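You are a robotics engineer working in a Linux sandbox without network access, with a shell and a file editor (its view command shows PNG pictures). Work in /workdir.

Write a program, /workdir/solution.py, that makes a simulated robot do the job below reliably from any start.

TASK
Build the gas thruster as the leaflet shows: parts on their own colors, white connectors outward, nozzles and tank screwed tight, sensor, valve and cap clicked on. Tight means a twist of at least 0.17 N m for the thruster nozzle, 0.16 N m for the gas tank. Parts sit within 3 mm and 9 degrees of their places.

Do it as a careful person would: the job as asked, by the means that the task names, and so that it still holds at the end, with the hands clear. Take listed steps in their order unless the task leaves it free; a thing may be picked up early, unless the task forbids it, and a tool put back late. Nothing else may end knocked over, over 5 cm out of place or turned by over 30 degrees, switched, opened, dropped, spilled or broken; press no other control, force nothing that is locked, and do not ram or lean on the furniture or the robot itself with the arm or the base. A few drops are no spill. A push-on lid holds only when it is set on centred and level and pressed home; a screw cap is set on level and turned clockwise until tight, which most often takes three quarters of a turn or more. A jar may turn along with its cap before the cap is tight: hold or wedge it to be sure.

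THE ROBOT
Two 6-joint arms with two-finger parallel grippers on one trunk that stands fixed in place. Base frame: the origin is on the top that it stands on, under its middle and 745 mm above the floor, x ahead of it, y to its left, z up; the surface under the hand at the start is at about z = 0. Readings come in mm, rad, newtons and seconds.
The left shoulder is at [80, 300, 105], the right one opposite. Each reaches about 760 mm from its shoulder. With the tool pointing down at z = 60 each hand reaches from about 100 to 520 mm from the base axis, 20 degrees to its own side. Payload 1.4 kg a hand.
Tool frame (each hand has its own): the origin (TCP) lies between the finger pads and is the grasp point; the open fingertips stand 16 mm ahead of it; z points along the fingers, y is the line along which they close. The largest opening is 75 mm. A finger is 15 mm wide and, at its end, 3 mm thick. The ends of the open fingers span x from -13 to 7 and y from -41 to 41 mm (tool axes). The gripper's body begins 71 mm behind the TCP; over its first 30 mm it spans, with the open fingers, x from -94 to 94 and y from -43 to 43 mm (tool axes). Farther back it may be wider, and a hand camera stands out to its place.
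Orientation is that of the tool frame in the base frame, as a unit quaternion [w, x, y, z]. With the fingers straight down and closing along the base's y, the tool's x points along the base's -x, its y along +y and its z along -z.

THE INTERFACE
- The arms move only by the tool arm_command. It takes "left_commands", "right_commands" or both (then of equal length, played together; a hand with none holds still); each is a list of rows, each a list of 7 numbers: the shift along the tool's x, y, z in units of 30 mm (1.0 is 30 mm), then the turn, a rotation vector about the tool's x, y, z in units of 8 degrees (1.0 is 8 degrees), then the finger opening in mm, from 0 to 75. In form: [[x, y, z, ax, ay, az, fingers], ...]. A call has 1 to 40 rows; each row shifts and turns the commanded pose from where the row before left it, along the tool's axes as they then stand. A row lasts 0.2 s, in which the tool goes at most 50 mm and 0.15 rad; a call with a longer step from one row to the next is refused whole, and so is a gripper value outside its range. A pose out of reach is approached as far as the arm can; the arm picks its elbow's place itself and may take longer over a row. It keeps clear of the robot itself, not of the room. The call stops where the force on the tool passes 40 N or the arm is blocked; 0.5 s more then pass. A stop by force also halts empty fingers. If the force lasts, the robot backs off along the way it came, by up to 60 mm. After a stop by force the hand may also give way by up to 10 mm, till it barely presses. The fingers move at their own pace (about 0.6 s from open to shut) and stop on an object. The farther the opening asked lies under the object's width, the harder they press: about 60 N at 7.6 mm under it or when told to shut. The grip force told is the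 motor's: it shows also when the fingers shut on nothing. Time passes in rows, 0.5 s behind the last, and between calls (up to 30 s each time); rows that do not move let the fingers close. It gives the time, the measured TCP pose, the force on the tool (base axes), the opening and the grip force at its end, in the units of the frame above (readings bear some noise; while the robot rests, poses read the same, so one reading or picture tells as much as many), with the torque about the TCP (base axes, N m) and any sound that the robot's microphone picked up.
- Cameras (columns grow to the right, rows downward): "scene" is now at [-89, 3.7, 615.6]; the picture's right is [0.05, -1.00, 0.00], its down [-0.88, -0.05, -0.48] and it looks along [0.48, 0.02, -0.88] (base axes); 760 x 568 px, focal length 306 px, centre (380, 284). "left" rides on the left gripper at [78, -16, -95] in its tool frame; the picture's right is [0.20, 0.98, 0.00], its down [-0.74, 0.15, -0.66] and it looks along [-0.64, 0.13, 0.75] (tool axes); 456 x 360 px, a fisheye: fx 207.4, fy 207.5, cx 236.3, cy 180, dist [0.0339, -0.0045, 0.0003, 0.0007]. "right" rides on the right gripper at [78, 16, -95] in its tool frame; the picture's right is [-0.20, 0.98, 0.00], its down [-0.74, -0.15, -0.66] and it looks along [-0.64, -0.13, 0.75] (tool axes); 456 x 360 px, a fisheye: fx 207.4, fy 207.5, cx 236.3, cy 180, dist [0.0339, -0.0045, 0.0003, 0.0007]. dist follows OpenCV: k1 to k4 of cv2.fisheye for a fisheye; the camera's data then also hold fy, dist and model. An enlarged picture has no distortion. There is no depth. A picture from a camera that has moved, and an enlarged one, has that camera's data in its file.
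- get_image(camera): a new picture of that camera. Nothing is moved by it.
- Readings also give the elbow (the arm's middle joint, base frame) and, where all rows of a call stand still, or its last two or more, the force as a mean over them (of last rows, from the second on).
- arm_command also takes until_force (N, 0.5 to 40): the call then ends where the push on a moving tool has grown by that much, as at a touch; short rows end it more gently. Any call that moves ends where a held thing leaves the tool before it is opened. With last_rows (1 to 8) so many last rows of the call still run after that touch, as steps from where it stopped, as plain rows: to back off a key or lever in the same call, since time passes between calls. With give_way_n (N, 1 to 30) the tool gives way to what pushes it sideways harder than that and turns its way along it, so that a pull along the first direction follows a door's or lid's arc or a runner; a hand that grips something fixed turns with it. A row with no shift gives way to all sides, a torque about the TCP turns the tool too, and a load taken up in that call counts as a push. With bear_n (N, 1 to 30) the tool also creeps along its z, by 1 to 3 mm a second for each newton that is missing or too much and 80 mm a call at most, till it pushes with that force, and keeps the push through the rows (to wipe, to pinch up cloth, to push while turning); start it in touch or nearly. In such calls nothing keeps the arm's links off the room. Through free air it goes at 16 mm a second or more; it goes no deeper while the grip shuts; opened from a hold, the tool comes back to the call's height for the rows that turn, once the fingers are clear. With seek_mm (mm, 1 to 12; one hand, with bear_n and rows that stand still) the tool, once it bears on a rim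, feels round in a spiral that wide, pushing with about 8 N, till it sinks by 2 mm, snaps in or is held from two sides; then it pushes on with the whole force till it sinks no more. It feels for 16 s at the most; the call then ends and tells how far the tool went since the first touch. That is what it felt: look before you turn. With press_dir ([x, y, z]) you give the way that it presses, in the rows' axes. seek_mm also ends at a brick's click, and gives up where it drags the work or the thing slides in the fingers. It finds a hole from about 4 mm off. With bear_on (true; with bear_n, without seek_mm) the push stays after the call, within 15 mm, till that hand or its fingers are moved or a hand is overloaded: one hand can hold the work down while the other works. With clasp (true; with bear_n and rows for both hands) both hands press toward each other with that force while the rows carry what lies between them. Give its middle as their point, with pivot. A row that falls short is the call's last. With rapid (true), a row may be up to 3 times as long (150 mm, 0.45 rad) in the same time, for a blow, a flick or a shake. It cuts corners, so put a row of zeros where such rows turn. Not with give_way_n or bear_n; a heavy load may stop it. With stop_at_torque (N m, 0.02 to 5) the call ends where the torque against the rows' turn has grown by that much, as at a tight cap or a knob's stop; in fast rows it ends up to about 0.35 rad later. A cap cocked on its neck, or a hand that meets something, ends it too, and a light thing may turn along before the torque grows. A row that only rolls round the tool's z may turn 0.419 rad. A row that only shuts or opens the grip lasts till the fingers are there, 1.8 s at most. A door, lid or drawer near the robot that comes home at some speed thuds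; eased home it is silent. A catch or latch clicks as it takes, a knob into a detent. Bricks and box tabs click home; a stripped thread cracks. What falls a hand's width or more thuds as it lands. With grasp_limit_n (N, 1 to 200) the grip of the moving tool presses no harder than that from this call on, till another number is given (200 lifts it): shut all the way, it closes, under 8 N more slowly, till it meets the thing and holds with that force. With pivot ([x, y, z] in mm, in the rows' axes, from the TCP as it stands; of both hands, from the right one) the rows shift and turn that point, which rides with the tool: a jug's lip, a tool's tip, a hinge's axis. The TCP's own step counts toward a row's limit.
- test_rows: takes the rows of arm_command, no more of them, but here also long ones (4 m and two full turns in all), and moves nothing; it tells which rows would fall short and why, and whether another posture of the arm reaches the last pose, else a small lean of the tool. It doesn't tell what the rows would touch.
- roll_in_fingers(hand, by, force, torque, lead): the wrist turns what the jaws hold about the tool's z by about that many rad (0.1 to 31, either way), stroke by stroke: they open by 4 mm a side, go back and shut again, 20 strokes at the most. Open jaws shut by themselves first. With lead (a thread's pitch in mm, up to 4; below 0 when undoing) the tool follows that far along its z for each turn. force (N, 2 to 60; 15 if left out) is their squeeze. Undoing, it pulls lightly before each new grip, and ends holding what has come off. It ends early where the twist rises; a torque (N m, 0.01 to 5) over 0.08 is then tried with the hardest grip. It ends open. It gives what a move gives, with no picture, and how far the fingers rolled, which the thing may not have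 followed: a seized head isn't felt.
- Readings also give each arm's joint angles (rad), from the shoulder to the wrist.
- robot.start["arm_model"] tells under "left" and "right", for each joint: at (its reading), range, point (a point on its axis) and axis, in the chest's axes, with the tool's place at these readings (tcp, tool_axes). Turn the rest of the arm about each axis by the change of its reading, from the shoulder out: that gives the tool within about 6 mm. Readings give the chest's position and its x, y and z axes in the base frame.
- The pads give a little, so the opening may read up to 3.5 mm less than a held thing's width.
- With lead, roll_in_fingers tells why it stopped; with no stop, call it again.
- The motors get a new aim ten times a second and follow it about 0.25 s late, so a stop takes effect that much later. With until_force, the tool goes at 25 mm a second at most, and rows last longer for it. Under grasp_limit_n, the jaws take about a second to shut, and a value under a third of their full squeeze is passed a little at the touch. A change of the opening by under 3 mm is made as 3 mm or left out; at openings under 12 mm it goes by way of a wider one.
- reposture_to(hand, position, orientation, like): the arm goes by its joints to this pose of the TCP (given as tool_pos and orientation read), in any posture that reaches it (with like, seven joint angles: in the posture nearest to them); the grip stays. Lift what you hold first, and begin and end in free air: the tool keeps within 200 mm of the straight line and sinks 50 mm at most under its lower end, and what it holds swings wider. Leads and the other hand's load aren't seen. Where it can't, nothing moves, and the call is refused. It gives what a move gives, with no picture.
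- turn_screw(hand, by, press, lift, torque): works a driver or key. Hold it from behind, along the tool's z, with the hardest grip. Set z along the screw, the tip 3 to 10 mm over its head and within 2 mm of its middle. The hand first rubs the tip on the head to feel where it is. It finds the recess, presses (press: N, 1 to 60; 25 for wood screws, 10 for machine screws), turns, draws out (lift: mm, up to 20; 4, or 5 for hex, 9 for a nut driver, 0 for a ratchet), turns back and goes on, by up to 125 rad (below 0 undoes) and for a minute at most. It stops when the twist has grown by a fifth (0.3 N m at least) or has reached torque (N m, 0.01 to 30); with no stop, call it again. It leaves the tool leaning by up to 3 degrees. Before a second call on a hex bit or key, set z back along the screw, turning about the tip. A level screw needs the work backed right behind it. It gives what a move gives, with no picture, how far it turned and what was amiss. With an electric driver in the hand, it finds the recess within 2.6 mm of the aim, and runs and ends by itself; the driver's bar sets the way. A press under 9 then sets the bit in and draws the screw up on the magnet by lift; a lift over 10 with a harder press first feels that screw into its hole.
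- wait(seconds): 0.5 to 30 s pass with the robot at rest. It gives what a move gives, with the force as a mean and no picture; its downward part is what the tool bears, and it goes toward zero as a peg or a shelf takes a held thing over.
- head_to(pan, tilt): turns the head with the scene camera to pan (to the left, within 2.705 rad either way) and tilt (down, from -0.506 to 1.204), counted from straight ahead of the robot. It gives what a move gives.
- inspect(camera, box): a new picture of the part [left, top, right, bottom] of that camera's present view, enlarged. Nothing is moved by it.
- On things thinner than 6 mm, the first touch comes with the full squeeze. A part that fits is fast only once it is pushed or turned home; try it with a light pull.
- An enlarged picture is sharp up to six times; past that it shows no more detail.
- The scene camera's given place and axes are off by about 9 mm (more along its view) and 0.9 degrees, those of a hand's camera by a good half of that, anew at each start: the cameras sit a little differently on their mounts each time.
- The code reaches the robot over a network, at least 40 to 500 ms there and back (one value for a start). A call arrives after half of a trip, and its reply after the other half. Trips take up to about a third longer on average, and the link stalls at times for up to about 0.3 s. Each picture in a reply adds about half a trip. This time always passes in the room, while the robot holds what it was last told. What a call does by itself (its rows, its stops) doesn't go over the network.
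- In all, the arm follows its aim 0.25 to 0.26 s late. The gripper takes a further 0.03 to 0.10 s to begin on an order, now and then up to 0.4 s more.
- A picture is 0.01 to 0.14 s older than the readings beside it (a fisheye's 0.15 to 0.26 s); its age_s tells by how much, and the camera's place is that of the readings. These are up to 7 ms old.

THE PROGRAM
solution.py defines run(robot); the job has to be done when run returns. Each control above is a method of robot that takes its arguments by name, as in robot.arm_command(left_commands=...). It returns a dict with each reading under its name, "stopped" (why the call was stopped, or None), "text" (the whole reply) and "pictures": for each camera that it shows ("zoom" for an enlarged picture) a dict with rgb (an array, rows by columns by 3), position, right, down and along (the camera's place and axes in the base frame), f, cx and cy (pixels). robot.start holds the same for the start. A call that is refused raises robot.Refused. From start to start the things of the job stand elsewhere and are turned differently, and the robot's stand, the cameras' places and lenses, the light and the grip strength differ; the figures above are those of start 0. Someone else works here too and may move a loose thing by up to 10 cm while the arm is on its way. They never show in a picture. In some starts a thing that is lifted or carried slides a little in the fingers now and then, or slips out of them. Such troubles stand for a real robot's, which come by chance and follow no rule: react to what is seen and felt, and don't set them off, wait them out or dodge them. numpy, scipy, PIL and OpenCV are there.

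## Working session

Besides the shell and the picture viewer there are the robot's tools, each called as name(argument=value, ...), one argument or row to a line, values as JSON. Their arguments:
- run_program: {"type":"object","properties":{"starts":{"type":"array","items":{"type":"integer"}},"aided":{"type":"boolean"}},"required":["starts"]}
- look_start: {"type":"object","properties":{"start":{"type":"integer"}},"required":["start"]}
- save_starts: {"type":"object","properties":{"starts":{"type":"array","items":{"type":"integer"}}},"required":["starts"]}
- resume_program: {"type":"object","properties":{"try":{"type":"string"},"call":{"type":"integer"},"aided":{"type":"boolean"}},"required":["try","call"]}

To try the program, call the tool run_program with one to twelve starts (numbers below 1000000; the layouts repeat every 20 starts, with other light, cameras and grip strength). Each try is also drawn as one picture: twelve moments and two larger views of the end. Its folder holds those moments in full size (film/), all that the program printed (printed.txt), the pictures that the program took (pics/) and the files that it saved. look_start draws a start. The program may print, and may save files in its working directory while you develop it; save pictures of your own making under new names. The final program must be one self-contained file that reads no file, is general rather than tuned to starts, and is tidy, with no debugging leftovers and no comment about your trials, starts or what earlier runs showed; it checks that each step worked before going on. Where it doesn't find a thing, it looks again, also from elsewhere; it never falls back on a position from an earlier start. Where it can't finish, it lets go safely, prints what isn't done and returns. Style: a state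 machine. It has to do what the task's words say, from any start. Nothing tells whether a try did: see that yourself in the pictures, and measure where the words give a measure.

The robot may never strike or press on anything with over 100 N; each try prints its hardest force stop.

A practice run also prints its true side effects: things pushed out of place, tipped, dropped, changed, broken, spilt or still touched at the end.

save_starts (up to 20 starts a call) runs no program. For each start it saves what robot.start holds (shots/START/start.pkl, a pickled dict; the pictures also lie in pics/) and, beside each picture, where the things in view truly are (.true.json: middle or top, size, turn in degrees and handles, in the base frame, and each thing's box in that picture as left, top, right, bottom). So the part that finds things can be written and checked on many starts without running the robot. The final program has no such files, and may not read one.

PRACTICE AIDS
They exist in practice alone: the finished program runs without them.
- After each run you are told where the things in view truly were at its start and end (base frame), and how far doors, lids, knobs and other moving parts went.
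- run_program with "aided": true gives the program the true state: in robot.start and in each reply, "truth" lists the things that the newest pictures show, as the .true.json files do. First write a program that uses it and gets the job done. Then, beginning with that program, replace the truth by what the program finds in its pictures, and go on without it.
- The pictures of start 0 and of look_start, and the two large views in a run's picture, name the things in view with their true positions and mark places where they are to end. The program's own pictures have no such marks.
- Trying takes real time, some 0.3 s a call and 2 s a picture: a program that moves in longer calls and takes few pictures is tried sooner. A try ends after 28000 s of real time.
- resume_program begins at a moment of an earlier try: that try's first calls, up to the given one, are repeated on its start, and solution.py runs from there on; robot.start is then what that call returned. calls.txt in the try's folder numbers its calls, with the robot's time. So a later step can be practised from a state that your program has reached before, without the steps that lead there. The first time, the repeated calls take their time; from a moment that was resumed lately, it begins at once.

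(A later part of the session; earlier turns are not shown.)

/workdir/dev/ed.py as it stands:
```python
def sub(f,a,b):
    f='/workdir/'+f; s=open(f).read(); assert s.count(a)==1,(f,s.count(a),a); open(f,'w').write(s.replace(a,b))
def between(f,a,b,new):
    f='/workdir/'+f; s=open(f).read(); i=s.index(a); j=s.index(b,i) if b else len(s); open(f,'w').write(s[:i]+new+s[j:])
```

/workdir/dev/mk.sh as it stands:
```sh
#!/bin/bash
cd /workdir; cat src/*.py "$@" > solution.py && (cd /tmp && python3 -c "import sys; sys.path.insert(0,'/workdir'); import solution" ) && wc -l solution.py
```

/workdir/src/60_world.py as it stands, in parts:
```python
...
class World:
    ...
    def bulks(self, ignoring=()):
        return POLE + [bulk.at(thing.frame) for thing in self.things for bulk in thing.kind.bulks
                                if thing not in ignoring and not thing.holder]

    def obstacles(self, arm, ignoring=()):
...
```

```bash
cd /workdir && sed -n 2210,2600p solution.py
```

```text
CLICK_FORCES = (11, 17, 23, 28, 32)  # N
THREAD = 4 * math.tau  # from the first bite until a nozzle or the tank is tight
FINE_TURN = math.radians(7)
RESISTING, TIGHT = 0.18, 0.31  # N m as it is read, which is with up to 0.11 of the joints' friction


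def seated_tool(arm, manifold, seat):
    return manifold @ seat.home @ inverse(arm.grip)


def line_up(world, arm, seat):
    """Hold the load over its seat and look at both; gives the tool's pose with the load at home."""
    for _ in range(3):
        if not check_load(world, arm):
            raise Trouble(f"the {seat.kind.name} does not sit in the fingers as it should")
        target = seated_tool(arm, check(world, arm, world.manifold), seat)
        if arm.distance(shifted(target, seat.entry * UP)) < 6:
            break
        arm.slide(shifted(target, seat.entry * UP), rest=2)
    return target


def wiggle(arm, target, reach):
    """Bear lightly and lead the load to and fro across the target, so that it drops into place."""
    middle = np.array([*-(foot_offset(arm, target) + arm.lead[:3])[:2], -TOUCH - arm.lead[2]])
    corners = [middle, *(middle + reach * heading(reach + 2.42 * index) for index in range(7)), middle]
    points = np.vstack([np.linspace(first, last, 4)[1:] for first, last in zip(corners, corners[1:])])
    turns = 0.09 * (not arm.load.kind.round) * np.sin(np.linspace(0, 2 * math.tau, len(points)))
    arm.nudge(*[np.array([*point, 0, 0, turn]) for point, turn in zip(points, turns)])


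def enter(world, arm, seat):
    """Lower the load onto its stem or stud, or into its bore, as far as it goes freely."""
    target = line_up(world, arm, seat)
    hover = shifted(target, (seat.guide + 3.5) * UP)
    arm.slide(hover, 4.0)
    arm.settle(hover, 0.6, 3)
    height, reach = sink(arm, target, seat.loose - 7, first=8), 7.0
    while height > seat.loose + 2.5:
        if seat.loose and not seat.pitch and reach > 8:
            break
        if reach > 10:
            if height < seat.loose + (4 if seat.kind.round else 8):
                break
            raise Trouble(f"the {seat.kind.name} sticks {height:.0f} mm over its seat")
        wiggle(arm, target, reach)
        offset = foot_offset(arm, target)
        if np.linalg.norm(offset[:2]) > 8:
            raise Trouble(f"the {seat.kind.name} has slid off its seat")
        if offset[2] < height - 1.3:
            target = shifted(target, offset * (1, 1, 0))
            height, reach = sink(arm, target, seat.loose - 7), 7.0
        else:
            reach += 1.0


def comes_off(arm):
    """Try the load with a light pull; if it follows, it stays lifted."""
    arm.take_aim()
    tool, joints = arm.tool, arm.joints
    arm.slide(shifted(tool, 6 * UP), 2.0, rest=1)
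    if arm.tool[2, 3] > tool[2, 3] + 3:
        return True
    arm.ease_to(joints)
    return False


def click(arm, snaps):
    """Press the load home, harder by degrees, until more snaps than that have been heard; false if not."""
    joints, foot = arm.joints, arm.load.frame[:3, 3]
    for force in CLICK_FORCES:
        if arm.rig.snaps > snaps or arm.ease_to(joints + arm.yielding(foot, force), rest=2)["stopped"]:
            break
    return arm.rig.snaps > snaps


class Stroke:
    """The tool's way clockwise round the axis of the part that it holds."""

    def __init__(self, arm, hold):
        self.arm, self.part, self.length, self.pitch = arm, arm.load, hold.stroke, hold.seat.pitch
        self.axis, self.start = self.part.frame[:3, 3], shifted(arm.tool, -self.drop)
        self.swept = 0.0

    @property
    def drop(self):
        return -self.pitch * min(self.part.screwed, THREAD) / math.tau * UP

    def postures(self, angle, depth=0.0):
        turns = np.linspace(self.swept, angle, math.ceil(abs(angle - self.swept) / 0.14 + 1e-3) + 1)[1:]
        return self.arm.trace([pose(self.axis + self.drop - depth * UP) @ upright(0, 0, 0, -turn)
                               @ pose(-self.axis) @ self.start for turn in turns])

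    def advance(self, step, depth=0.0, force=0.0):
        """Turn the part on, aiming some mm too deep or bearing down with a force; gives the twist."""
        angle = min(self.swept + step, self.length + 0.5 * FINE_TURN)
        postures = self.postures(angle, depth) + self.arm.yielding(self.axis, force)
        if np.abs(postures[0] - self.arm.aim)[:5].max() > 0.04:
            self.arm.ease_to(self.arm.joints + self.arm.yielding(self.axis, force))
        self.arm.move(postures, rest=2 * (force > 0))
        swept = angle + wrap(-yaw_of(self.arm.tool @ inverse(self.start)) - angle)
        self.part.screwed, self.swept = self.part.screwed + swept - self.swept, swept
        return self.arm.reading("wrist_torque")[2]

    def begin_again(self, hold):
        """Open the fingers, turn back and grip anew."""
        let_go(self.arm, hold.opening)
        self.arm.move(self.postures(0.0))
        self.swept = 0.0
        close_on(self.arm, self.part, hold.grasp)


def screw(arm, hold):
    """Turn the load down its thread: by whole strokes at first, then in steps until it holds fast.

    Toward the end the hand bears down, so that the manifold does not turn along."""
    arm.take_aim()
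    part, stroke, firm = arm.load, Stroke(arm, hold), 0
    force = 3.0 if part.kind is TANK else 9.0
    limit = max(part.screwed, THREAD) + 1.5 * math.tau
    while part.screwed < limit:
        left = THREAD - part.screwed
        if stroke.swept > stroke.length - FINE_TURN:
            stroke.begin_again(hold)
        elif part.screwed < 2:
            stroke.advance(stroke.length, depth=7)
            if part.screwed >= 2 and comes_off(arm):
                raise Trouble(f"the thread of the {part.kind.name} does not take")
        elif left > 1.2 * math.tau:
            stroke.advance(stroke.length, depth=2)
        else:
            twist = stroke.advance(0.7 * FINE_TURN if firm else max(left / 5, FINE_TURN), force=force)
            firm = firm + (1 if twist > TIGHT else 0.1) if twist > RESISTING else 0
            if firm >= 2:
                return
    raise Trouble(f"the {part.kind.name} does not come tight")


# ---------------------------------------------------------------- the job

PATIENCE = 16  # troubles in a row after which the job is given up
SEARCHES = 4  # for the same missing part
SURE = 0.58  # the merit from which a part counts as found beyond doubt


class Job:
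    """The state machine. Each state is a method that does one thing and returns the next state."""

    def __init__(self, robot):
        self.world = World(Rig(robot))
        self.steps = leaflet_steps()  # the seats that are still to be done
        self.leg = None
        self.begun = None  # a part that is on its seat but not yet found to be home, with that seat
        self.fastened = False  # whether that part has been clicked on or tightened
        self.snaps, self.regrips = 0, 0  # the snaps heard before it came there, and the times it was gripped since
        self.manifold_lost, self.searches = True, 0
        self.trouble, self.troubles = None, 0

    def run(self):
        state = self.find_kit
        while state:
            try:
                state = state()
            except (Trouble, ValueError, IndexError) as trouble:  # the last two: nothing was left to choose from
                print(f"Trouble: {trouble}.")
                self.trouble, self.troubles = trouble, self.troubles + 1
                state = self.recover if self.troubles < PATIENCE else self.give_up

    @property
    def arm(self):
        return self.leg.take.arm

    def find_kit(self):
        """Find the leaflet, which stands in the arms' way, and the manifold."""
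        world = self.world
        for camera in vantages(world, thorough=True):
            if camera is world.rig.head and (world.leaflet or find_leaflet(world)) and find_manifold(world):
                self.manifold_lost = False
                return self.take_stock if world.parts else self.search
        raise Trouble("the manifold is not found" if world.leaflet else "the leaflet is not found")

    def search(self):
        """Look over the table for the parts that are lacking, more thoroughly each time."""
        world, thorough, first = self.world, self.searches > 0, not self.world.parts
        self.searches += 1
        focus = world.misses[-1] if world.misses else world.manifold.centre
        unseen = within_range(world, CELLS)
        if thorough:
            world.tumbled |= world.lacking(SURE)
            world.misses.clear()
        for camera in vantages(world, thorough):
            if thorough:
                examine(world, camera.look(world.manifold.centre, 120))
            for _ in sweep(world, camera, unseen.copy() if thorough else unseen, focus):
                if not first and not world.lacking(SURE):
                    break
            if not world.lacking(SURE):
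                break
        return self.take_stock

    def take_stock(self):
        """Get the hands clear and turn to what is needed next."""
        world = self.world
        for arm in world.rig.arms:
            park(world, arm)
        if self.manifold_lost:
            return self.find_kit
        if self.leg and self.arm.load:
            return self.put_back
        self.leg = None
        if not self.steps:
            return self.finish
        return self.search if world.lacking() and self.searches < 2 else self.choose

    def choose(self):
        world = self.world
        seats = [seat for seat in self.steps[0] if any(part.kind is seat.kind for part in world.loose_parts)]
        if not seats and not self.begun:
            return self.search_with_hands if self.searches < SEARCHES else self.give_up
        self.leg = plan_regrip(world, *self.begun) if self.begun else plan_leg(world, seats)
        return self.fetch if self.arm.calibrated else self.learn_arm

    def learn_arm(self):
        calibrate(self.world, self.arm)
        return self.take_stock

    def search_with_hands(self):
        for arm in self.world.rig.arms:
            if not arm.calibrated and np.linalg.norm(self.world.manifold.centre - arm.chain.foot) < 600:
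                calibrate(self.world, arm)
                park(self.world, arm)
        return self.search

    def fetch(self):
        leg, arm = self.leg, self.arm
        reach_for(self.world, leg.part, leg.take)
        if isinstance(leg.take.grasp, Touch):
            return self.draw_clear
        close_on(arm, leg.part, leg.take.grasp)
        leg.part.merit = 1.0
        if self.begun:
            self.regrips += 1
            return self.lift_off if comes_off(arm) else self.fasten
        lift(self.world, arm, leg.take.way)
        if not check_load(self.world, arm):
            set_down(self.world, leg.take)
            raise Trouble(f"the {leg.part.kind.name} did not sit well in the fingers")
        return self.carry if leg.leave.seat else self.set_aside

    def draw_clear(self):
        """Draw a part that cannot be gripped where it lies to a better place, and have it found anew."""
        leg = self.leg
        drag(self.arm, (leg.leave.place - leg.take.place)[:3, 3], leg.take.way)
        leg.part.put(leg.leave.place, 20.0)
        raise Lost(leg.part, "had to be drawn over the table")

    def set_aside(self):
        self.leg.adopt(self.leg.leave)
        set_down(self.world, self.leg.leave)
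        return self.take_stock

    def carry(self):
        seat = self.leg.leave.seat
        self.leg.adopt(self.leg.leave)
        travel(self.world, self.arm, shifted(seated_tool(self.arm, self.world.manifold.frame, seat), seat.entry * UP))
        return self.insert

    def insert(self):
        seat, part = self.leg.leave.seat, self.leg.part
        self.leg.tries, self.snaps, self.regrips = self.leg.tries + 1, self.world.rig.snaps, 0
        enter(self.world, self.arm, seat)
        part.seat, part.screwed = shifted(seat.home, seat.loose * UP), 0.0
        self.begun, self.fastened = (part, seat), False
        return self.fasten

    def fasten(self):
        """Screw the part tight or click it on. Without a snap, it must have held against several pulls."""
        part, seat = self.begun
        if seat.pitch:
            screw(self.arm, self.leg.leave)
        elif seat.loose and not click(self.arm, self.snaps) and (self.regrips < 3 or comes_off(self.arm)):
            raise Trouble(f"the {part.kind.name} does not click")
        part.seat, self.fastened = seat.home, True
        let_go(self.arm, self.leg.leave.opening)
        self.arm.slide(shifted(self.arm.tool, self.leg.leave.way), rest=2)
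        return self.verify

    def verify(self):
        """See whether the part is home, from further viewpoints if it doesn't seem so."""
        (part, seat), sightings = self.begun, 0
        for _ in seat_views(self.world, self.arm):
            seen = check_seat(self.world, self.arm, part, seat)
            if seen is None:
                continue
            part.seat, sightings, off = seen, sightings + 1, difference(seen, seat.home)
            if self.fastened and np.linalg.norm(off[:3]) < 2.2 and np.linalg.norm(off[3:]) < math.radians(7):
                return self.tick_off
            if not self.fastened:
                return self.take_stock
            if sightings == 2:
                break
        self.fastened = False
        if sightings:
            raise Trouble(f"the {part.kind.name} is not home")
        self.begun = None
        raise Lost(part, "is not on its seat")

    def tick_off(self):
        self.steps[0].remove(self.begun[1])
        self.steps = [step for step in self.steps if step]
        self.begun, self.troubles = None, 0
        return self.take_stock

    def lift_off(self):
        """Take the load up from its seat, to try anew."""
        seat, part = self.leg.leave.seat, self.leg.part
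        part.seat, self.begun = None, None
        target = seated_tool(self.arm, self.world.manifold.frame, seat)
        rise = max(seat.entry - foot_offset(self.arm, target)[2], 0)
        self.arm.slide(shifted(self.arm.tool, rise * UP), 4.0, rest=2)
        self.world.manifold.loosen(4)
        if self.manifold_lost:
            return self.take_stock
        askew = not part.kind.round and abs(difference(self.arm.tool, target)[5]) > 0.6
        return self.put_back if askew or self.leg.tries >= 3 else self.insert

    def put_back(self):
        """Choose where to set the load down on the table, to take it anew."""
        self.world.snags.append(self.leg.leave.tool)
        self.leg.tries, self.leg.leave = 0, plan_stop(self.world, self.leg)
        return self.set_aside

    def recover(self):
        """After a trouble: strike out what is no longer known, see what the hand holds, and get it clear."""
        world, leg, lost = self.world, self.leg, getattr(self.trouble, "thing", None)
        self.manifold_lost |= lost is world.manifold or isinstance(self.trouble, Blocked)
        if lost in world.parts and not self.begun:
            world.forget(lost)
            self.searches = 0
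        if leg is None:
            return self.take_stock
        arm = self.arm
        arm.take_aim()
        if lost is leg.part:
            arm.load = None
        if arm.load and self.begun and not comes_off(arm):
            let_go(arm, leg.leave.opening)
        if arm.load and (leg.tries or self.begun):
            return self.lift_off
        if not arm.load:
            world.snags.append(leg.leave.tool if self.begun else leg.take.tool)
            arm.set_fingers(min(max(leg.take.opening, arm.reading("finger_gap") + 6), 75))
        withdraw(arm)
        if self.begun:
            return self.take_stock if self.manifold_lost else self.verify
        return self.look_again if lost is leg.part else self.take_stock

    def look_again(self):
        """Look from close by for the part that was missed or dropped."""
        examine(self.world, self.arm.look(self.world.misses[-1] * (1, 1, 0), 70))
        return self.take_stock

    def finish(self):
        print("The thruster is built.")

    def give_up(self):
        """Let go safely, get the hands clear and tell what is left."""
        for arm in self.world.rig.arms:
            if arm.load and not self.begun:
                with contextlib.suppress(Trouble):
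                    self.put_back()
                    self.set_aside()
            with contextlib.suppress(Trouble):
                let_go(arm, max(arm.opening, min(arm.reading("finger_gap") + 12, 75)))
                withdraw(arm)
                park(self.world, arm)
        print("Not done:", ", ".join(seat.kind.name for step in self.steps for seat in step))


def run(robot):
    Job(robot).run()
```

```bash
cd /workdir && python3 - <<'EOF'
exec(open('/workdir/dev/ed.py').read())
sub('src/60_world.py',"""
                                if thing not in ignoring and not thing.holder]""","""
                       if thing not in ignoring and not thing.holder]""")
EOF
dev/mk.sh && cp solution.py dev/clean_1410.py && cp -r src dev/src_1410 && md5sum solution.py
```

```text
2590 solution.py
4f1e78fad1c5815bda26e52ecce5cf72  solution.py
```

run_program(
  starts=[200,201,202,203,204,205,206,207,208,209,213,218],
)

```text
start 200: the program ran to its end; ended at 1474 s after 894 calls; force stops 1, the hardest at 40 N; side effects: none; picture: runs/042_start200/film.png
truly, at the start (base frame, mm): thruster manifold middle [353.0, 74.0, 24.0], turned -91.0 degrees; blue valve coil middle [364.0, 248.0, 12.0], turned 1.0 degrees; blue valve coil middle [210.0, 10.0, 12.0], turned 163.0 degrees; green valve coil middle [465.0, 48.0, 12.0], turned 161.0 degrees; green valve coil middle [270.0, -259.0, 12.0], turned 58.0 degrees; bronze filter middle [425.0, 430.0, 18.0], turned -13.0 degrees; heater collar middle [441.0, -151.0, 14.0], turned -121.0 degrees; thruster nozzle middle [317.0, 300.0, 17.0], turned -169.0 degrees; thruster nozzle middle [245.0, 369.0, 17.0], turned 15.0 degrees; thruster nozzle middle [160.0, -58.0, 17.0], turned -139.0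 degrees; thruster nozzle middle [424.0, -313.0, 17.0], turned -108.0 degrees; gas tank middle [155.0, -185.0, 49.0], turned 10.0 degrees; pressure sensor middle [482.0, 146.0, 17.0], turned 150.0 degrees; relief valve middle [380.0, 190.0, 14.0], turned -137.0 degrees; fill port cap middle [304.0, -82.0, 10.0], turned -146.0 degrees; leaflet middle [620.0, 101.0, 133.0], turned -89.0 degrees
truly, at the end (base frame, mm): thruster manifold middle [354.0, 76.0, 24.0], turned -92.0 degrees; blue valve coil middle [400.0, 141.0, 26.0], turned 86.0 degrees; blue valve coil middle [313.0, 143.0, 26.0], turned 88.0 degrees; green valve coil middle [396.0, 8.0, 26.0], turned -93.0 degrees; green valve coil middle [309.0, 10.0, 26.0], turned -92.0 degrees; bronze filter middle [354.0, 76.0, 32.0], turned 31.0 degrees; heater collar middle [355.0, 76.0, 50.0], turned -123.0 degrees; thruster nozzle middle [400.0, 137.0, 55.0], turned -113.0 degrees; thruster nozzle middle [312.0, 139.0, 55.0], turned 59.0 degrees; thruster nozzle middle [309.0, 15.0, 55.0], turned -143.0 degrees; thruster nozzle middle [397.0, 13.0, 55.0], turned -37.0 degrees; gas tank middle [354.0, 76.0, 63.0], turned 129.0 degrees; pressure sensor middle [305.0, 96.0, 31.0], turned 178.0 degrees; relief valve middle [404.0, 74.0, 28.0], turned 132.0 degrees; fill port cap middle [304.0, 58.0, 24.0], turned -87.0 degrees; yellow plug middle [293.0, -638.0, 7.0], turned -90.0 degrees
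The thruster is built.

start 201: the program ran to its end; ended at 1429 s after 920 calls; force stops 0; side effects: none; picture: runs/042_start201/film.png
truly, at the start (base frame, mm): thruster manifold middle [408.0, -250.0, 24.0], turned 53.0 degrees; blue valve coil middle [226.0, -301.0, 12.0], turned 32.0 degrees; blue valve coil middle [165.0, -114.0, 12.0], turned -48.0 degrees; green valve coil middle [365.0, -418.0, 12.0], turned 110.0 degrees; green valve coil middle [415.0, -397.0, 12.0], turned -87.0 degrees; bronze filter middle [173.0, -161.0, 18.0], turned -131.0 degrees; heater collar middle [253.0, -496.0, 14.0], turned -111.0 degrees; thruster nozzle middle [455.0, -31.0, 17.0], turned 33.0 degrees; thruster nozzle middle [314.0, 18.0, 17.0], turned -171.0 degrees; thruster nozzle middle [215.0, -402.0, 17.0], turned 90.0 degrees; thruster nozzle middle [270.0, -185.0, 17.0], turned 149.0 degrees; gas tank middle [395.0, -633.0, 49.0], turned -7.0 degrees; pressure sensor middle [267.0, 188.0, 17.0], turned 135.0 degrees; relief valve middle [254.0, -118.0, 14.0], turned 168.0 degrees; fill port cap middle [290.0, -427.0, 10.0], turned -132.0 degrees; scorched rotor middle [245.0, 430.0, 8.0], turned -90.0 degrees
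truly, at the end (base frame, mm): thruster manifold middle [408.0, -250.0, 24.0], turned 51.0 degrees; blue valve coil middle [400.0, -329.0, 26.0], turned -129.0 degrees; blue valve coil middle [332.0, -274.0, 26.0], turned -129.0 degrees; green valve coil middle [483.0, -226.0, 26.0], turned 51.0 degrees; green valve coil middle [416.0, -171.0, 26.0], turned 50.0 degrees; heater collar middle [407.0, -249.0, 50.0], turned 60.0 degrees; thruster nozzle middle [481.0, -230.0, 55.0], turned 53.0 degrees; thruster nozzle middle [403.0, -326.0, 55.0], turned 89.0 degrees; thruster nozzle middle [413.0, -174.0, 55.0], turned 170.0 degrees; thruster nozzle middle [334.0, -270.0, 55.0], turned 150.0 degrees; gas tank middle [408.0, -250.0, 63.0], turned 104.0 degrees; pressure sensor middle [434.0, -296.0, 31.0], turned 82.0 degrees; relief valve middle [369.0, -218.0, 28.0], turned 84.0 degrees; fill port cap middle [458.0, -267.0, 24.0], turned 174.0 degrees; scorched rotor middle [245.0, 430.0, 8.0], turned -90.0 degrees
The thruster is built.

start 202: the program ran to its end; ended at 1870 s after 1057 calls; force stops 0; side effects: none; picture: runs/042_start202/film.png
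truly, at the start (base frame, mm): thruster manifold middle [204.0, 79.0, 24.0], turned -66.0 degrees; blue valve coil middle [323.0, 559.0, 12.0], turned -114.0 degrees; blue valve coil middle [414.0, 204.0, 12.0], turned -179.0 degrees; green valve coil middle [233.0, 278.0, 12.0], turned 72.0 degrees; green valve coil middle [451.0, 275.0, 12.0], turned -115.0 degrees; bronze filter middle [188.0, 290.0, 18.0], turned 141.0 degrees; heater collar middle [258.0, -155.0, 14.0], turned -143.0 degrees; thruster nozzle middle [380.0, 585.0, 17.0], turned -153.0 degrees; thruster nozzle middle [412.0, 407.0, 17.0], turned 130.0 degrees; thruster nozzle middle [337.0, 113.0, 17.0], turned -19.0 degrees; thruster nozzle middle [352.0, 222.0, 17.0], turned -8.0 degrees; gas tank middle [499.0, -139.0, 49.0], turned -149.0 degrees; pressure sensor middle [339.0, 359.0, 17.0], turned 7.0 degrees; relief valve middle [405.0, 106.0, 14.0], turned 107.0 degrees; fill port cap middle [415.0, 49.0, 10.0], turned 128.0 degrees; leaflet middle [629.0, 170.0, 133.0], turned -90.0 degrees
truly, at the end (base frame, mm): thruster manifold middle [203.0, 78.0, 24.0], turned -66.0 degrees; blue valve coil middle [215.0, 157.0, 26.0], turned 114.0 degrees; blue valve coil middle [136.0, 121.0, 26.0], turned 113.0 degrees; green valve coil middle [190.0, 0.0, 26.0], turned -67.0 degrees; green valve coil middle [271.0, 36.0, 26.0], turned -66.0 degrees; heater collar middle [203.0, 79.0, 50.0], turned -134.0 degrees; thruster nozzle middle [188.0, 4.0, 55.0], turned -87.0 degrees; thruster nozzle middle [137.0, 117.0, 55.0], turned 154.0 degrees; thruster nozzle middle [217.0, 153.0, 55.0], turned 20.0 degrees; thruster nozzle middle [268.0, 40.0, 55.0], turned 16.0 degrees; gas tank middle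 [203.0, 78.0, 63.0], turned -34.0 degrees; pressure sensor middle [149.0, 75.0, 31.0], turned -74.0 degrees; relief valve middle [248.0, 99.0, 28.0], turned -155.0 degrees; fill port cap middle [165.0, 40.0, 24.0], turned -56.0 degrees; yellow plug middle [293.0, -538.0, 7.0], turned -90.0 degrees
The thruster is built.

start 203: the program ran to its end; ended at 1624 s after 1062 calls; force stops 0; side effects: none; picture: runs/042_start203/film.png
truly, at the start (base frame, mm): thruster manifold middle [278.0, -404.0, 24.0], turned 163.0 degrees; blue valve coil middle [151.0, -248.0, 12.0], turned -70.0 degrees; blue valve coil middle [434.0, -67.0, 12.0], turned 121.0 degrees; green valve coil middle [447.0, -635.0, 12.0], turned 147.0 degrees; green valve coil middle [298.0, -550.0, 12.0], turned -24.0 degrees; bronze filter middle [364.0, -264.0, 18.0], turned -144.0 degrees; thruster nozzle middle [459.0, -168.0, 17.0], turned -149.0 degrees; thruster nozzle middle [306.0, 94.0, 17.0], turned 110.0 degrees; thruster nozzle middle [291.0, -608.0, 17.0], turned 35.0 degrees; thruster nozzle middle [392.0, -618.0, 17.0], turned -14.0 degrees; gas tank middle [438.0, -489.0, 49.0], turned 16.0 degrees; pressure sensor middle [377.0, 67.0, 17.0], turned -24.0 degrees; relief valve middle [384.0, -131.0, 14.0], turned -80.0 degrees; fill port cap middle [206.0, -237.0, 10.0], turned -120.0 degrees; scorched rotor middle [245.0, 330.0, 8.0], turned -90.0 degrees; leaflet middle [464.0, 580.0, 133.0], turned -90.0 degrees
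truly, at the end (base frame, mm): thruster manifold middle [281.0, -401.0, 24.0], turned 160.0 degrees; blue valve coil middle [328.0, -466.0, 26.0], turned -20.0 degrees; blue valve coil middle [358.0, -383.0, 26.0], turned -21.0 degrees; green valve coil middle [203.0, -420.0, 26.0], turned 160.0 degrees; green valve coil middle [233.0, -338.0, 26.0], turned 162.0 degrees; heater collar middle [280.0, -401.0, 50.0], turned -165.0 degrees; thruster nozzle middle [354.0, -381.0, 55.0], turned -16.0 degrees; thruster nozzle middle [207.0, -422.0, 55.0], turned -137.0 degrees; thruster nozzle middle [237.0, -339.0, 55.0], turned -150.0 degrees; thruster nozzle middle [324.0, -464.0, 55.0], turned -170.0 degrees; gas tank middle [281.0, -401.0, 63.0], turned 87.0 degrees; pressure sensor middle [316.0, -361.0, 31.0], turned -104.0 degrees; relief valve middle [264.0, -448.0, 28.0], turned -158.0 degrees; fill port cap middle [280.0, -348.0, 24.0], turned -138.0 degrees; scorched rotor middle [245.0, 330.0, 8.0], turned -90.0 degrees; leaflet middle [464.0, 580.0, 133.0], turned -90.0 degrees
Trouble: the blue coil or something by it is in the way of the fingers.
Trouble: the blue coil did not come between the fingers.
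The thruster is built.

start 204: the program ran to its end; ended at 1496 s after 885 calls; force stops 0; side effects: none; picture: runs/042_start204/film.png
truly, at the start (base frame, mm): thruster manifold middle [280.0, -336.0, 24.0], turned -38.0 degrees; blue valve coil middle [318.0, -94.0, 12.0], turned 91.0 degrees; blue valve coil middle [380.0, -265.0, 12.0], turned -75.0 degrees; green valve coil middle [521.0, -269.0, 12.0], turned 41.0 degrees; green valve coil middle [393.0, -466.0, 12.0], turned -5.0 degrees; bronze filter middle [193.0, -177.0, 18.0], turned 54.0 degrees; heater collar middle [671.0, -334.0, 14.0], turned -166.0 degrees; thruster nozzle middle [384.0, -85.0, 17.0], turned 10.0 degrees; thruster nozzle middle [175.0, -114.0, 17.0], turned -61.0 degrees; thruster nozzle middle [389.0, 17.0, 17.0], turned 148.0 degrees; thruster nozzle middle [689.0, -487.0, 17.0], turned -172.0 degrees; gas tank middle [420.0, -166.0, 49.0], turned 74.0 degrees; pressure sensor middle [112.0, -131.0, 17.0], turned -10.0 degrees; relief valve middle [291.0, -178.0, 14.0], turned 19.0 degrees; fill port cap middle [466.0, -118.0, 10.0], turned -162.0 degrees; leaflet middle [610.0, -10.0, 133.0], turned -44.0 degrees
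truly, at the end (base frame, mm): thruster manifold middle [279.0, -335.0, 24.0], turned -39.0 degrees; blue valve coil middle [256.0, -260.0, 26.0], turned 140.0 degrees; blue valve coil middle [201.0, -327.0, 26.0], turned 139.0 degrees; green valve coil middle [359.0, -344.0, 26.0], turned -40.0 degrees; green valve coil middle [303.0, -412.0, 26.0], turned -40.0 degrees; heater collar middle [280.0, -336.0, 50.0], turned -146.0 degrees; thruster nozzle middle [300.0, -409.0, 55.0], turned -32.0 degrees; thruster nozzle middle [355.0, -341.0, 55.0], turned -87.0 degrees; thruster nozzle middle [259.0, -262.0, 55.0], turned -58.0 degrees; thruster nozzle middle [204.0, -330.0, 55.0], turned 104.0 degrees; gas tank middle [279.0, -335.0, 63.0], turned 19.0 degrees; pressure sensor middle [233.0, -362.0, 31.0], turned -110.0 degrees; relief valve middle [311.0, -297.0, 28.0], turned -5.0 degrees; fill port cap middle [263.0, -386.0, 24.0], turned -37.0 degrees
The thruster is built.

start 205: the program ran to its end; ended at 1413 s after 845 calls; force stops 0; side effects: none; picture: runs/042_start205/film.png
truly, at the start (base frame, mm): thruster manifold middle [216.0, -169.0, 24.0], turned 126.0 degrees; blue valve coil middle [-28.0, 98.0, 12.0], turned -34.0 degrees; blue valve coil middle [386.0, -52.0, 12.0], turned 81.0 degrees; green valve coil middle [560.0, -320.0, 12.0], turned 164.0 degrees; green valve coil middle [447.0, -396.0, 12.0], turned -33.0 degrees; bronze filter middle [267.0, -16.0, 18.0], turned -165.0 degrees; heater collar middle [649.0, -272.0, 14.0], turned -98.0 degrees; thruster nozzle middle [491.0, -111.0, 17.0], turned 25.0 degrees; thruster nozzle middle [339.0, -106.0, 17.0], turned 125.0 degrees; thruster nozzle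 middle [323.0, -29.0, 17.0], turned 117.0 degrees; thruster nozzle middle [405.0, -242.0, 17.0], turned -123.0 degrees; gas tank middle [346.0, -383.0, 49.0], turned -41.0 degrees; pressure sensor middle [502.0, -214.0, 17.0], turned 38.0 degrees; relief valve middle [310.0, 114.0, 14.0], turned 169.0 degrees; fill port cap middle [428.0, -321.0, 10.0], turned -48.0 degrees; leaflet middle [549.0, 61.0, 133.0], turned -45.0 degrees
truly, at the end (base frame, mm): thruster manifold middle [217.0, -167.0, 24.0], turned 124.0 degrees; blue valve coil middle [291.0, -197.0, 26.0], turned -56.0 degrees; blue valve coil middle [219.0, -246.0, 26.0], turned -56.0 degrees; green valve coil middle [216.0, -87.0, 26.0], turned 124.0 degrees; green valve coil middle [144.0, -137.0, 26.0], turned 123.0 degrees; bronze filter middle [217.0, -167.0, 32.0], turned -129.0 degrees; heater collar middle [218.0, -167.0, 50.0], turned -92.0 degrees; thruster nozzle middle [146.0, -140.0, 55.0], turned -140.0 degrees; thruster nozzle middle [216.0, -243.0, 55.0], turned -126.0 degrees; thruster nozzle middle [289.0, -193.0, 55.0], turned -96.0 degrees; thruster nozzle middle [219.0, -91.0, 55.0], turned 40.0 degrees; gas tank middle [217.0, -167.0, 63.0], turned -170.0 degrees; pressure sensor middle [269.0, -154.0, 31.0], turned -90.0 degrees; relief valve middle [176.0, -195.0, 28.0], turned -89.0 degrees; fill port cap middle [248.0, -123.0, 24.0], turned -42.0 degrees; scorched rotor middle [-202.0, 265.0, 8.0], turned -45.0 degrees
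The thruster is built.

start 206: the program ran to its end; ended at 1595 s after 1147 calls; force stops 0; side effects: none; picture: runs/042_start206/film.png
truly, at the start (base frame, mm): thruster manifold middle [178.0, 125.0, 24.0], turned 47.0 degrees; blue valve coil middle [435.0, 76.0, 12.0], turned -103.0 degrees; blue valve coil middle [310.0, 300.0, 12.0], turned 155.0 degrees; green valve coil middle [164.0, -241.0, 12.0], turned -111.0 degrees; green valve coil middle [346.0, -332.0, 12.0], turned 118.0 degrees; bronze filter middle [328.0, 383.0, 18.0], turned -131.0 degrees; heater collar middle [124.0, -163.0, 14.0], turned -160.0 degrees; thruster nozzle middle [377.0, 266.0, 17.0], turned 172.0 degrees; thruster nozzle middle [313.0, 546.0, 17.0], turned 173.0 degrees; thruster nozzle middle [342.0, 42.0, 17.0], turned -85.0 degrees; thruster nozzle middle [362.0, 121.0, 17.0], turned 131.0 degrees; gas tank middle [464.0, -213.0, 49.0], turned 180.0 degrees; pressure sensor middle [446.0, 278.0, 17.0], turned -142.0 degrees; fill port cap middle [334.0, -225.0, 10.0], turned -105.0 degrees; leaflet middle [579.0, 103.0, 133.0], turned -89.0 degrees; yellow plug middle [243.0, -588.0, 7.0], turned -90.0 degrees
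truly, at the end (base frame, mm): thruster manifold middle [177.0, 124.0, 24.0], turned 47.0 degrees; blue valve coil middle [99.0, 106.0, 26.0], turned -134.0 degrees; blue valve coil middle [164.0, 45.0, 26.0], turned -134.0 degrees; green valve coil middle [191.0, 203.0, 26.0], turned 46.0 degrees; green valve coil middle [254.0, 142.0, 26.0], turned 46.0 degrees; bronze filter middle [177.0, 124.0, 32.0], turned 170.0 degrees; heater collar middle [177.0, 124.0, 50.0], turned 6.0 degrees; thruster nozzle middle [251.0, 139.0, 55.0], turned -160.0 degrees; thruster nozzle middle [102.0, 109.0, 55.0], turned 157.0 degrees; thruster nozzle middle [166.0, 49.0, 55.0], turned 49.0 degrees; thruster nozzle middle [187.0, 199.0, 55.0], turned -172.0 degrees; gas tank middle [177.0, 124.0, 63.0], turned -71.0 degrees; pressure sensor middle [200.0, 76.0, 31.0], turned -7.0 degrees; relief valve middle [141.0, 158.0, 28.0], turned -85.0 degrees; fill port cap middle [226.0, 103.0, 24.0], turned 150.0 degrees; yellow plug middle [243.0, -588.0, 7.0], turned -90.0 degrees
The thruster is built.

start 207: the program ran to its end; ended at 1416 s after 809 calls; force stops 1, the hardest at 40 N; side effects: none; picture: runs/042_start207/film.png
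truly, at the start (base frame, mm): thruster manifold middle [400.0, 210.0, 24.0], turned 9.0 degrees; blue valve coil middle [339.0, 595.0, 12.0], turned -39.0 degrees; blue valve coil middle [411.0, 349.0, 12.0], turned -101.0 degrees; green valve coil middle [239.0, 58.0, 12.0], turned 133.0 degrees; green valve coil middle [237.0, 129.0, 12.0], turned 9.0 degrees; bronze filter middle [263.0, 400.0, 18.0], turned 20.0 degrees; heater collar middle [111.0, -36.0, 14.0], turned 104.0 degrees; thruster nozzle middle [308.0, 93.0, 17.0], turned -139.0 degrees; thruster nozzle middle [382.0, 428.0, 17.0], turned 33.0 degrees; thruster nozzle middle [141.0, 103.0, 17.0], turned 148.0 degrees; thruster nozzle middle [368.0, 59.0, 17.0], turned 124.0 degrees; gas tank middle [454.0, 24.0, 49.0], turned -134.0 degrees; pressure sensor middle [496.0, 437.0, 17.0], turned -154.0 degrees; relief valve middle [261.0, 319.0, 14.0], turned -151.0 degrees; fill port cap middle [253.0, 197.0, 10.0], turned 120.0 degrees; leaflet middle [629.0, 170.0, 133.0], turned -90.0 degrees
truly, at the end (base frame, mm): thruster manifold middle [400.0, 215.0, 24.0], turned 7.0 degrees; blue valve coil middle [339.0, 164.0, 26.0], turned -175.0 degrees; blue valve coil middle [329.0, 251.0, 26.0], turned -174.0 degrees; green valve coil middle [471.0, 179.0, 26.0], turned 6.0 degrees; green valve coil middle [461.0, 266.0, 26.0], turned 6.0 degrees; bronze filter middle [400.0, 215.0, 32.0], turned -32.0 degrees; heater collar middle [399.0, 215.0, 50.0], turned -114.0 degrees; thruster nozzle middle [333.0, 251.0, 55.0], turned -30.0 degrees; thruster nozzle middle [344.0, 164.0, 55.0], turned -5.0 degrees; thruster nozzle middle [456.0, 266.0, 55.0], turned -56.0 degrees; thruster nozzle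 middle [467.0, 179.0, 55.0], turned -65.0 degrees; gas tank middle [400.0, 215.0, 63.0], turned -50.0 degrees; pressure sensor middle [387.0, 163.0, 31.0], turned 109.0 degrees; relief valve middle [394.0, 265.0, 28.0], turned -83.0 degrees; fill port cap middle [425.0, 168.0, 24.0], turned 96.0 degrees; yellow plug middle [293.0, -538.0, 7.0], turned -90.0 degrees
The thruster is built.

start 208: the program ran to its end; ended at 1321 s after 826 calls; force stops 0; side effects: none; picture: runs/042_start208/film.png
truly, at the start (base frame, mm): thruster manifold middle [302.0, -285.0, 24.0], turned 126.0 degrees; blue valve coil middle [229.0, -29.0, 12.0], turned -95.0 degrees; blue valve coil middle [259.0, 26.0, 12.0], turned 42.0 degrees; green valve coil middle [445.0, -98.0, 12.0], turned 161.0 degrees; green valve coil middle [452.0, -530.0, 12.0], turned 12.0 degrees; bronze filter middle [462.0, -214.0, 18.0], turned 130.0 degrees; heater collar middle [667.0, -307.0, 14.0], turned 166.0 degrees; thruster nozzle middle [400.0, -148.0, 17.0], turned -70.0 degrees; thruster nozzle middle [241.0, -170.0, 17.0], turned -133.0 degrees; thruster nozzle middle [529.0, -255.0, 17.0], turned -33.0 degrees; thruster nozzle middle [386.0, -196.0, 17.0], turned -43.0 degrees; gas tank middle [564.0, -427.0, 49.0], turned -1.0 degrees; pressure sensor middle [371.0, -50.0, 17.0], turned -5.0 degrees; relief valve middle [308.0, 77.0, 14.0], turned 0.0 degrees; fill port cap middle [469.0, -366.0, 10.0], turned 86.0 degrees; leaflet middle [602.0, -6.0, 133.0], turned -46.0 degrees
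truly, at the end (base frame, mm): thruster manifold middle [296.0, -285.0, 24.0], turned 119.0 degrees; blue valve coil middle [366.0, -322.0, 26.0], turned -62.0 degrees; blue valve coil middle [289.0, -365.0, 26.0], turned -62.0 degrees; green valve coil middle [225.0, -248.0, 26.0], turned 118.0 degrees; green valve coil middle [302.0, -206.0, 26.0], turned 120.0 degrees; bronze filter middle [295.0, -285.0, 32.0], turned 54.0 degrees; heater collar middle [296.0, -285.0, 50.0], turned 166.0 degrees; thruster nozzle middle [227.0, -252.0, 55.0], turned -43.0 degrees; thruster nozzle middle [304.0, -209.0, 55.0], turned -77.0 degrees; thruster nozzle middle [364.0, -318.0, 55.0], turned -73.0 degrees; thruster nozzle middle [287.0, -360.0, 55.0], turned -46.0 degrees; gas tank middle [296.0, -285.0, 63.0], turned 73.0 degrees; pressure sensor middle [349.0, -277.0, 31.0], turned -35.0 degrees; relief valve middle [252.0, -309.0, 28.0], turned -136.0 degrees; fill port cap middle [330.0, -244.0, 24.0], turned -35.0 degrees; scorched rotor middle [-131.0, 194.0, 8.0], turned -45.0 degrees
The thruster is built.

start 209: the program ran to its end; ended at 1478 s after 887 calls; force stops 0; side effects: none; picture: runs/042_start209/film.png
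truly, at the start (base frame, mm): thruster manifold middle [386.0, -145.0, 24.0], turned -42.0 degrees; blue valve coil middle [231.0, -144.0, 12.0], turned -80.0 degrees; blue valve coil middle [70.0, -109.0, 12.0], turned -109.0 degrees; green valve coil middle [308.0, -263.0, 12.0], turned 158.0 degrees; green valve coil middle [487.0, -409.0, 12.0], turned -62.0 degrees; bronze filter middle [144.0, -96.0, 18.0], turned 174.0 degrees; heater collar middle [525.0, -330.0, 14.0], turned -20.0 degrees; thruster nozzle middle [260.0, 27.0, 17.0], turned 42.0 degrees; thruster nozzle middle [114.0, -64.0, 17.0], turned -169.0 degrees; thruster nozzle middle [592.0, -202.0, 17.0], turned -74.0 degrees; thruster nozzle middle [642.0, -271.0, 17.0], turned -51.0 degrees; gas tank middle [721.0, -239.0, 49.0], turned 153.0 degrees; pressure sensor middle [347.0, -8.0, 17.0], turned -144.0 degrees; relief valve middle [254.0, -204.0, 14.0], turned -172.0 degrees; fill port cap middle [562.0, -149.0, 10.0], turned 69.0 degrees; leaflet middle [549.0, 58.0, 133.0], turned -46.0 degrees
truly, at the end (base frame, mm): thruster manifold middle [387.0, -121.0, 24.0], turned -59.0 degrees; blue valve coil middle [316.0, -87.0, 26.0], turned 118.0 degrees; blue valve coil middle [390.0, -41.0, 26.0], turned 121.0 degrees; green valve coil middle [459.0, -155.0, 26.0], turned -60.0 degrees; green valve coil middle [384.0, -201.0, 26.0], turned -59.0 degrees; heater collar middle [387.0, -121.0, 50.0], turned -20.0 degrees; thruster nozzle middle [317.0, -91.0, 55.0], turned 70.0 degrees; thruster nozzle middle [393.0, -45.0, 55.0], turned -140.0 degrees; thruster nozzle middle [382.0, -197.0, 55.0], turned -14.0 degrees; thruster nozzle middle [457.0, -151.0, 55.0], turned -40.0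 degrees; gas tank middle [387.0, -121.0, 63.0], turned -71.0 degrees; pressure sensor middle [335.0, -131.0, 31.0], turned 51.0 degrees; relief valve middle [430.0, -95.0, 28.0], turned -8.0 degrees; fill port cap middle [354.0, -163.0, 24.0], turned -20.0 degrees
Trouble: the green coil lies another way than it seemed.
Trouble: the valve is not where it was.
The thruster is built.

start 213: the program ran to its end; ended at 2140 s after 1176 calls; force stops 0; side effects: none; picture: runs/042_start213/film.png
truly, at the start (base frame, mm): thruster manifold middle [481.0, -216.0, 24.0], turned 24.0 degrees; blue valve coil middle [264.0, -57.0, 12.0], turned 77.0 degrees; blue valve coil middle [318.0, -116.0, 12.0], turned -44.0 degrees; green valve coil middle [544.0, -405.0, 12.0], turned 172.0 degrees; green valve coil middle [753.0, -423.0, 12.0], turned 71.0 degrees; bronze filter middle [294.0, 89.0, 18.0], turned 129.0 degrees; heater collar middle [789.0, -226.0, 14.0], turned 66.0 degrees; thruster nozzle middle [395.0, -394.0, 17.0], turned -3.0 degrees; thruster nozzle middle [165.0, -16.0, 17.0], turned -149.0 degrees; thruster nozzle middle [342.0, -282.0, 17.0], turned 19.0 degrees; thruster nozzle middle [446.0, -483.0, 17.0], turned -115.0 degrees; gas tank middle [614.0, -548.0, 49.0], turned -116.0 degrees; pressure sensor middle [297.0, -318.0, 17.0], turned -58.0 degrees; relief valve middle [422.0, -68.0, 14.0], turned -101.0 degrees; fill port cap middle [385.0, -98.0, 10.0], turned 170.0 degrees; leaflet middle [563.0, 26.0, 133.0], turned -43.0 degrees
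truly, at the end (base frame, mm): thruster manifold middle [476.0, -208.0, 24.0], turned 18.0 degrees; blue valve coil middle [426.0, -271.0, 26.0], turned -163.0 degrees; blue valve coil middle [399.0, -187.0, 26.0], turned -163.0 degrees; green valve coil middle [525.0, -146.0, 26.0], turned 17.0 degrees; green valve coil middle [552.0, -229.0, 26.0], turned 18.0 degrees; bronze filter middle [476.0, -208.0, 32.0], turned 72.0 degrees; heater collar middle [477.0, -209.0, 50.0], turned 150.0 degrees; thruster nozzle middle [521.0, -147.0, 55.0], turned 58.0 degrees; thruster nozzle middle [430.0, -269.0, 55.0], turned -147.0 degrees; thruster nozzle middle [403.0, -186.0, 55.0], turned 110.0 degrees; thruster nozzle middle [548.0, -231.0, 55.0], turned -56.0 degrees; gas tank middle [476.0, -208.0, 63.0], turned -8.0 degrees; pressure sensor middle [473.0, -262.0, 31.0], turned -25.0 degrees; relief valve middle [460.0, -161.0, 28.0], turned -128.0 degrees; fill port cap middle [509.0, -250.0, 24.0], turned 23.0 degrees
Trouble: the collar had to be drawn over the table.
Trouble: the green coil had to be drawn over the table.
Trouble: the collar had to be drawn over the table.
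Trouble: the collar had to be drawn over the table.
Trouble: the green coil sticks 17 mm over its seat.
Trouble: the green coil sticks 18 mm over its seat.
Trouble: the green coil sticks 17 mm over its seat.
The thruster is built.

start 218: the program ran to its end; ended at 1875 s after 1086 calls; force stops 1, the hardest at 40 N; side effects: none; picture: runs/042_start218/film.png
truly, at the start (base frame, mm): thruster manifold middle [495.0, -248.0, 24.0], turned -136.0 degrees; blue valve coil middle [501.0, -89.0, 12.0], turned 49.0 degrees; blue valve coil middle [273.0, -81.0, 12.0], turned 22.0 degrees; green valve coil middle [411.0, -484.0, 12.0], turned -97.0 degrees; green valve coil middle [615.0, -195.0, 12.0], turned -87.0 degrees; bronze filter middle [362.0, -25.0, 18.0], turned 179.0 degrees; heater collar middle [524.0, -465.0, 14.0], turned 100.0 degrees; thruster nozzle middle [401.0, -381.0, 17.0], turned -173.0 degrees; thruster nozzle middle [356.0, 159.0, 17.0], turned -174.0 degrees; thruster nozzle middle [204.0, -74.0, 17.0], turned 125.0 degrees; thruster nozzle middle [361.0, -341.0, 17.0], turned -37.0 degrees; gas tank middle [730.0, -325.0, 49.0], turned -113.0 degrees; pressure sensor middle [432.0, -35.0, 17.0], turned -162.0 degrees; relief valve middle [322.0, -59.0, 14.0], turned -91.0 degrees; fill port cap middle [650.0, -397.0, 10.0], turned -109.0 degrees; leaflet middle [607.0, -1.0, 133.0], turned -45.0 degrees
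truly, at the end (base frame, mm): thruster manifold middle [494.0, -247.0, 24.0], turned -137.0 degrees; blue valve coil middle [572.0, -234.0, 26.0], turned 43.0 degrees; blue valve coil middle [512.0, -170.0, 26.0], turned 43.0 degrees; green valve coil middle [415.0, -260.0, 26.0], turned -138.0 degrees; green valve coil middle [475.0, -324.0, 26.0], turned -137.0 degrees; bronze filter middle [494.0, -247.0, 32.0], turned 162.0 degrees; heater collar middle [493.0, -247.0, 50.0], turned 98.0 degrees; thruster nozzle middle [478.0, -322.0, 55.0], turned -129.0 degrees; thruster nozzle middle [569.0, -237.0, 55.0], turned 152.0 degrees; thruster nozzle middle [418.0, -257.0, 55.0], turned 94.0 degrees; thruster nozzle middle [509.0, -173.0, 55.0], turned 8.0 degrees; gas tank middle [494.0, -247.0, 63.0], turned -100.0 degrees; pressure sensor middle [474.0, -198.0, 31.0], turned -44.0 degrees; relief valve middle [528.0, -284.0, 28.0], turned -92.0 degrees; fill port cap middle [446.0, -224.0, 24.0], turned -51.0 degrees; scorched rotor middle [-131.0, 194.0, 8.0], turned -45.0 degrees
The thruster is built.
```

```bash
cd /workdir && ls runs/042_start209 && head -c 1500 runs/042_start209/calls.txt && tail -n 12 runs/042_start209/calls.txt | cut -c1-260; cat dev/tq.py
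```

```text
calls.txt
film
film.png
pics
printed.txt
solution.py
1 0.1 s get_image
2 1.2 s get_image
3 1.4 s inspect
4 1.8 s inspect
5 3.2 s inspect
6 4.7 s inspect
7 6.1 s inspect
8 7.0 s inspect
9 8.1 s inspect
10 8.4 s inspect
11 9.0 s inspect
12 11.2 s inspect
13 11.6 s inspect
14 12.0 s inspect
15 12.3 s inspect
16 12.6 s inspect
17 14.0 s inspect
18 14.2 s inspect
19 15.3 s reposture_to
20 17.7 s arm_command
21 18.6 s reposture_to
22 21.4 s arm_command
23 23.8 s reposture_to
24 26.7 s arm_command
25 26.8 s inspect
26 27.8 s reposture_to
27 32.2 s arm_command
28 32.3 s inspect
29 33.3 s reposture_to
30 35.7 s arm_command
31 35.8 s inspect
32 36.8 s reposture_to
33 39.6 s arm_command
34 39.7 s inspect
35 40.7 s reposture_to
36 46.9 s arm_command
37 47.0 s inspect
38 48.0 s reposture_to
39 51.6 s arm_command
40 51.7 s inspect
41 52.6 s reposture_to
42 55.8 s arm_command
43 55.9 s inspect
44 56.9 s reposture_to
45 58.7 s arm_command
46 58.8 s inspect
47 59.7 s reposture_to
48 62.8 s arm_command
49 64.9 s reposture_to
50 68.9 s arm_command
51 69.0 s inspect
52 70.0 s reposture_to
53 70.9 s arm_command
54 72.1 s arm_command
55 73.3 s arm_command
56 74.1 s arm_command
57 74.9 s arm_command
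58 75.7 s arm_command
59 76.5 s arm_command
60 77.3 s arm_command
61 78.6 s arm_command
62 79.8 s arm_command
63 81.8 s arm_command
64 81.9 s inspect
65 89.0 s arm_command
66 89.1 s inspect
67 89.6 s inspect
68 90.6 s reposture_to
69 91.6 s arm_command
70 92.4 s arm_command
71 93.2 s arm_command
72 94.0 s arm_command
73 95.2 s arm_command
74 96.6 s arm_co876 1461.7 s arm_command
877 1463.1 s arm_command
878 1464.5 s arm_command
879 1465.9 s arm_command
880 1467.3 s arm_command
881 1468.6 s arm_command
882 1469.5 s reposture_to
883 1470.7 s arm_command
884 1474.0 s arm_command
885 1474.1 s inspect
886 1474.7 s inspect
887 1478.2 s arm_command
import sys,re,glob
for d in sorted(glob.glob('/workdir/runs/%s_*'%sys.argv[1])):
    out=[];cur=[]
    for l in open(d+'/log.txt'):
        m=re.search(r'turn (-?\d+)/(\d+) total (-?\d+).*lag (-?[\d.]+).*Tz (-?[\d.]+)',l)
        if m: cur.append((int(m[3]),float(m[5]),float(m[4]),int(m[1])))
        elif cur and '== VERIFY' in l or cur and 'TROUBLE' in l:
            free=sorted(c[1] for c in cur[-14:-4]); base=free[len(free)//2] if free else 0
            out.append('%d:%.2f/%.2f(b%.2f)'%(cur[-1][0],cur[-1][1],max(c[1] for c in cur),base)+('!' if 'TROUBLE' in l else '')); cur=[]
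    print(d.split('start')[1],*out)
```

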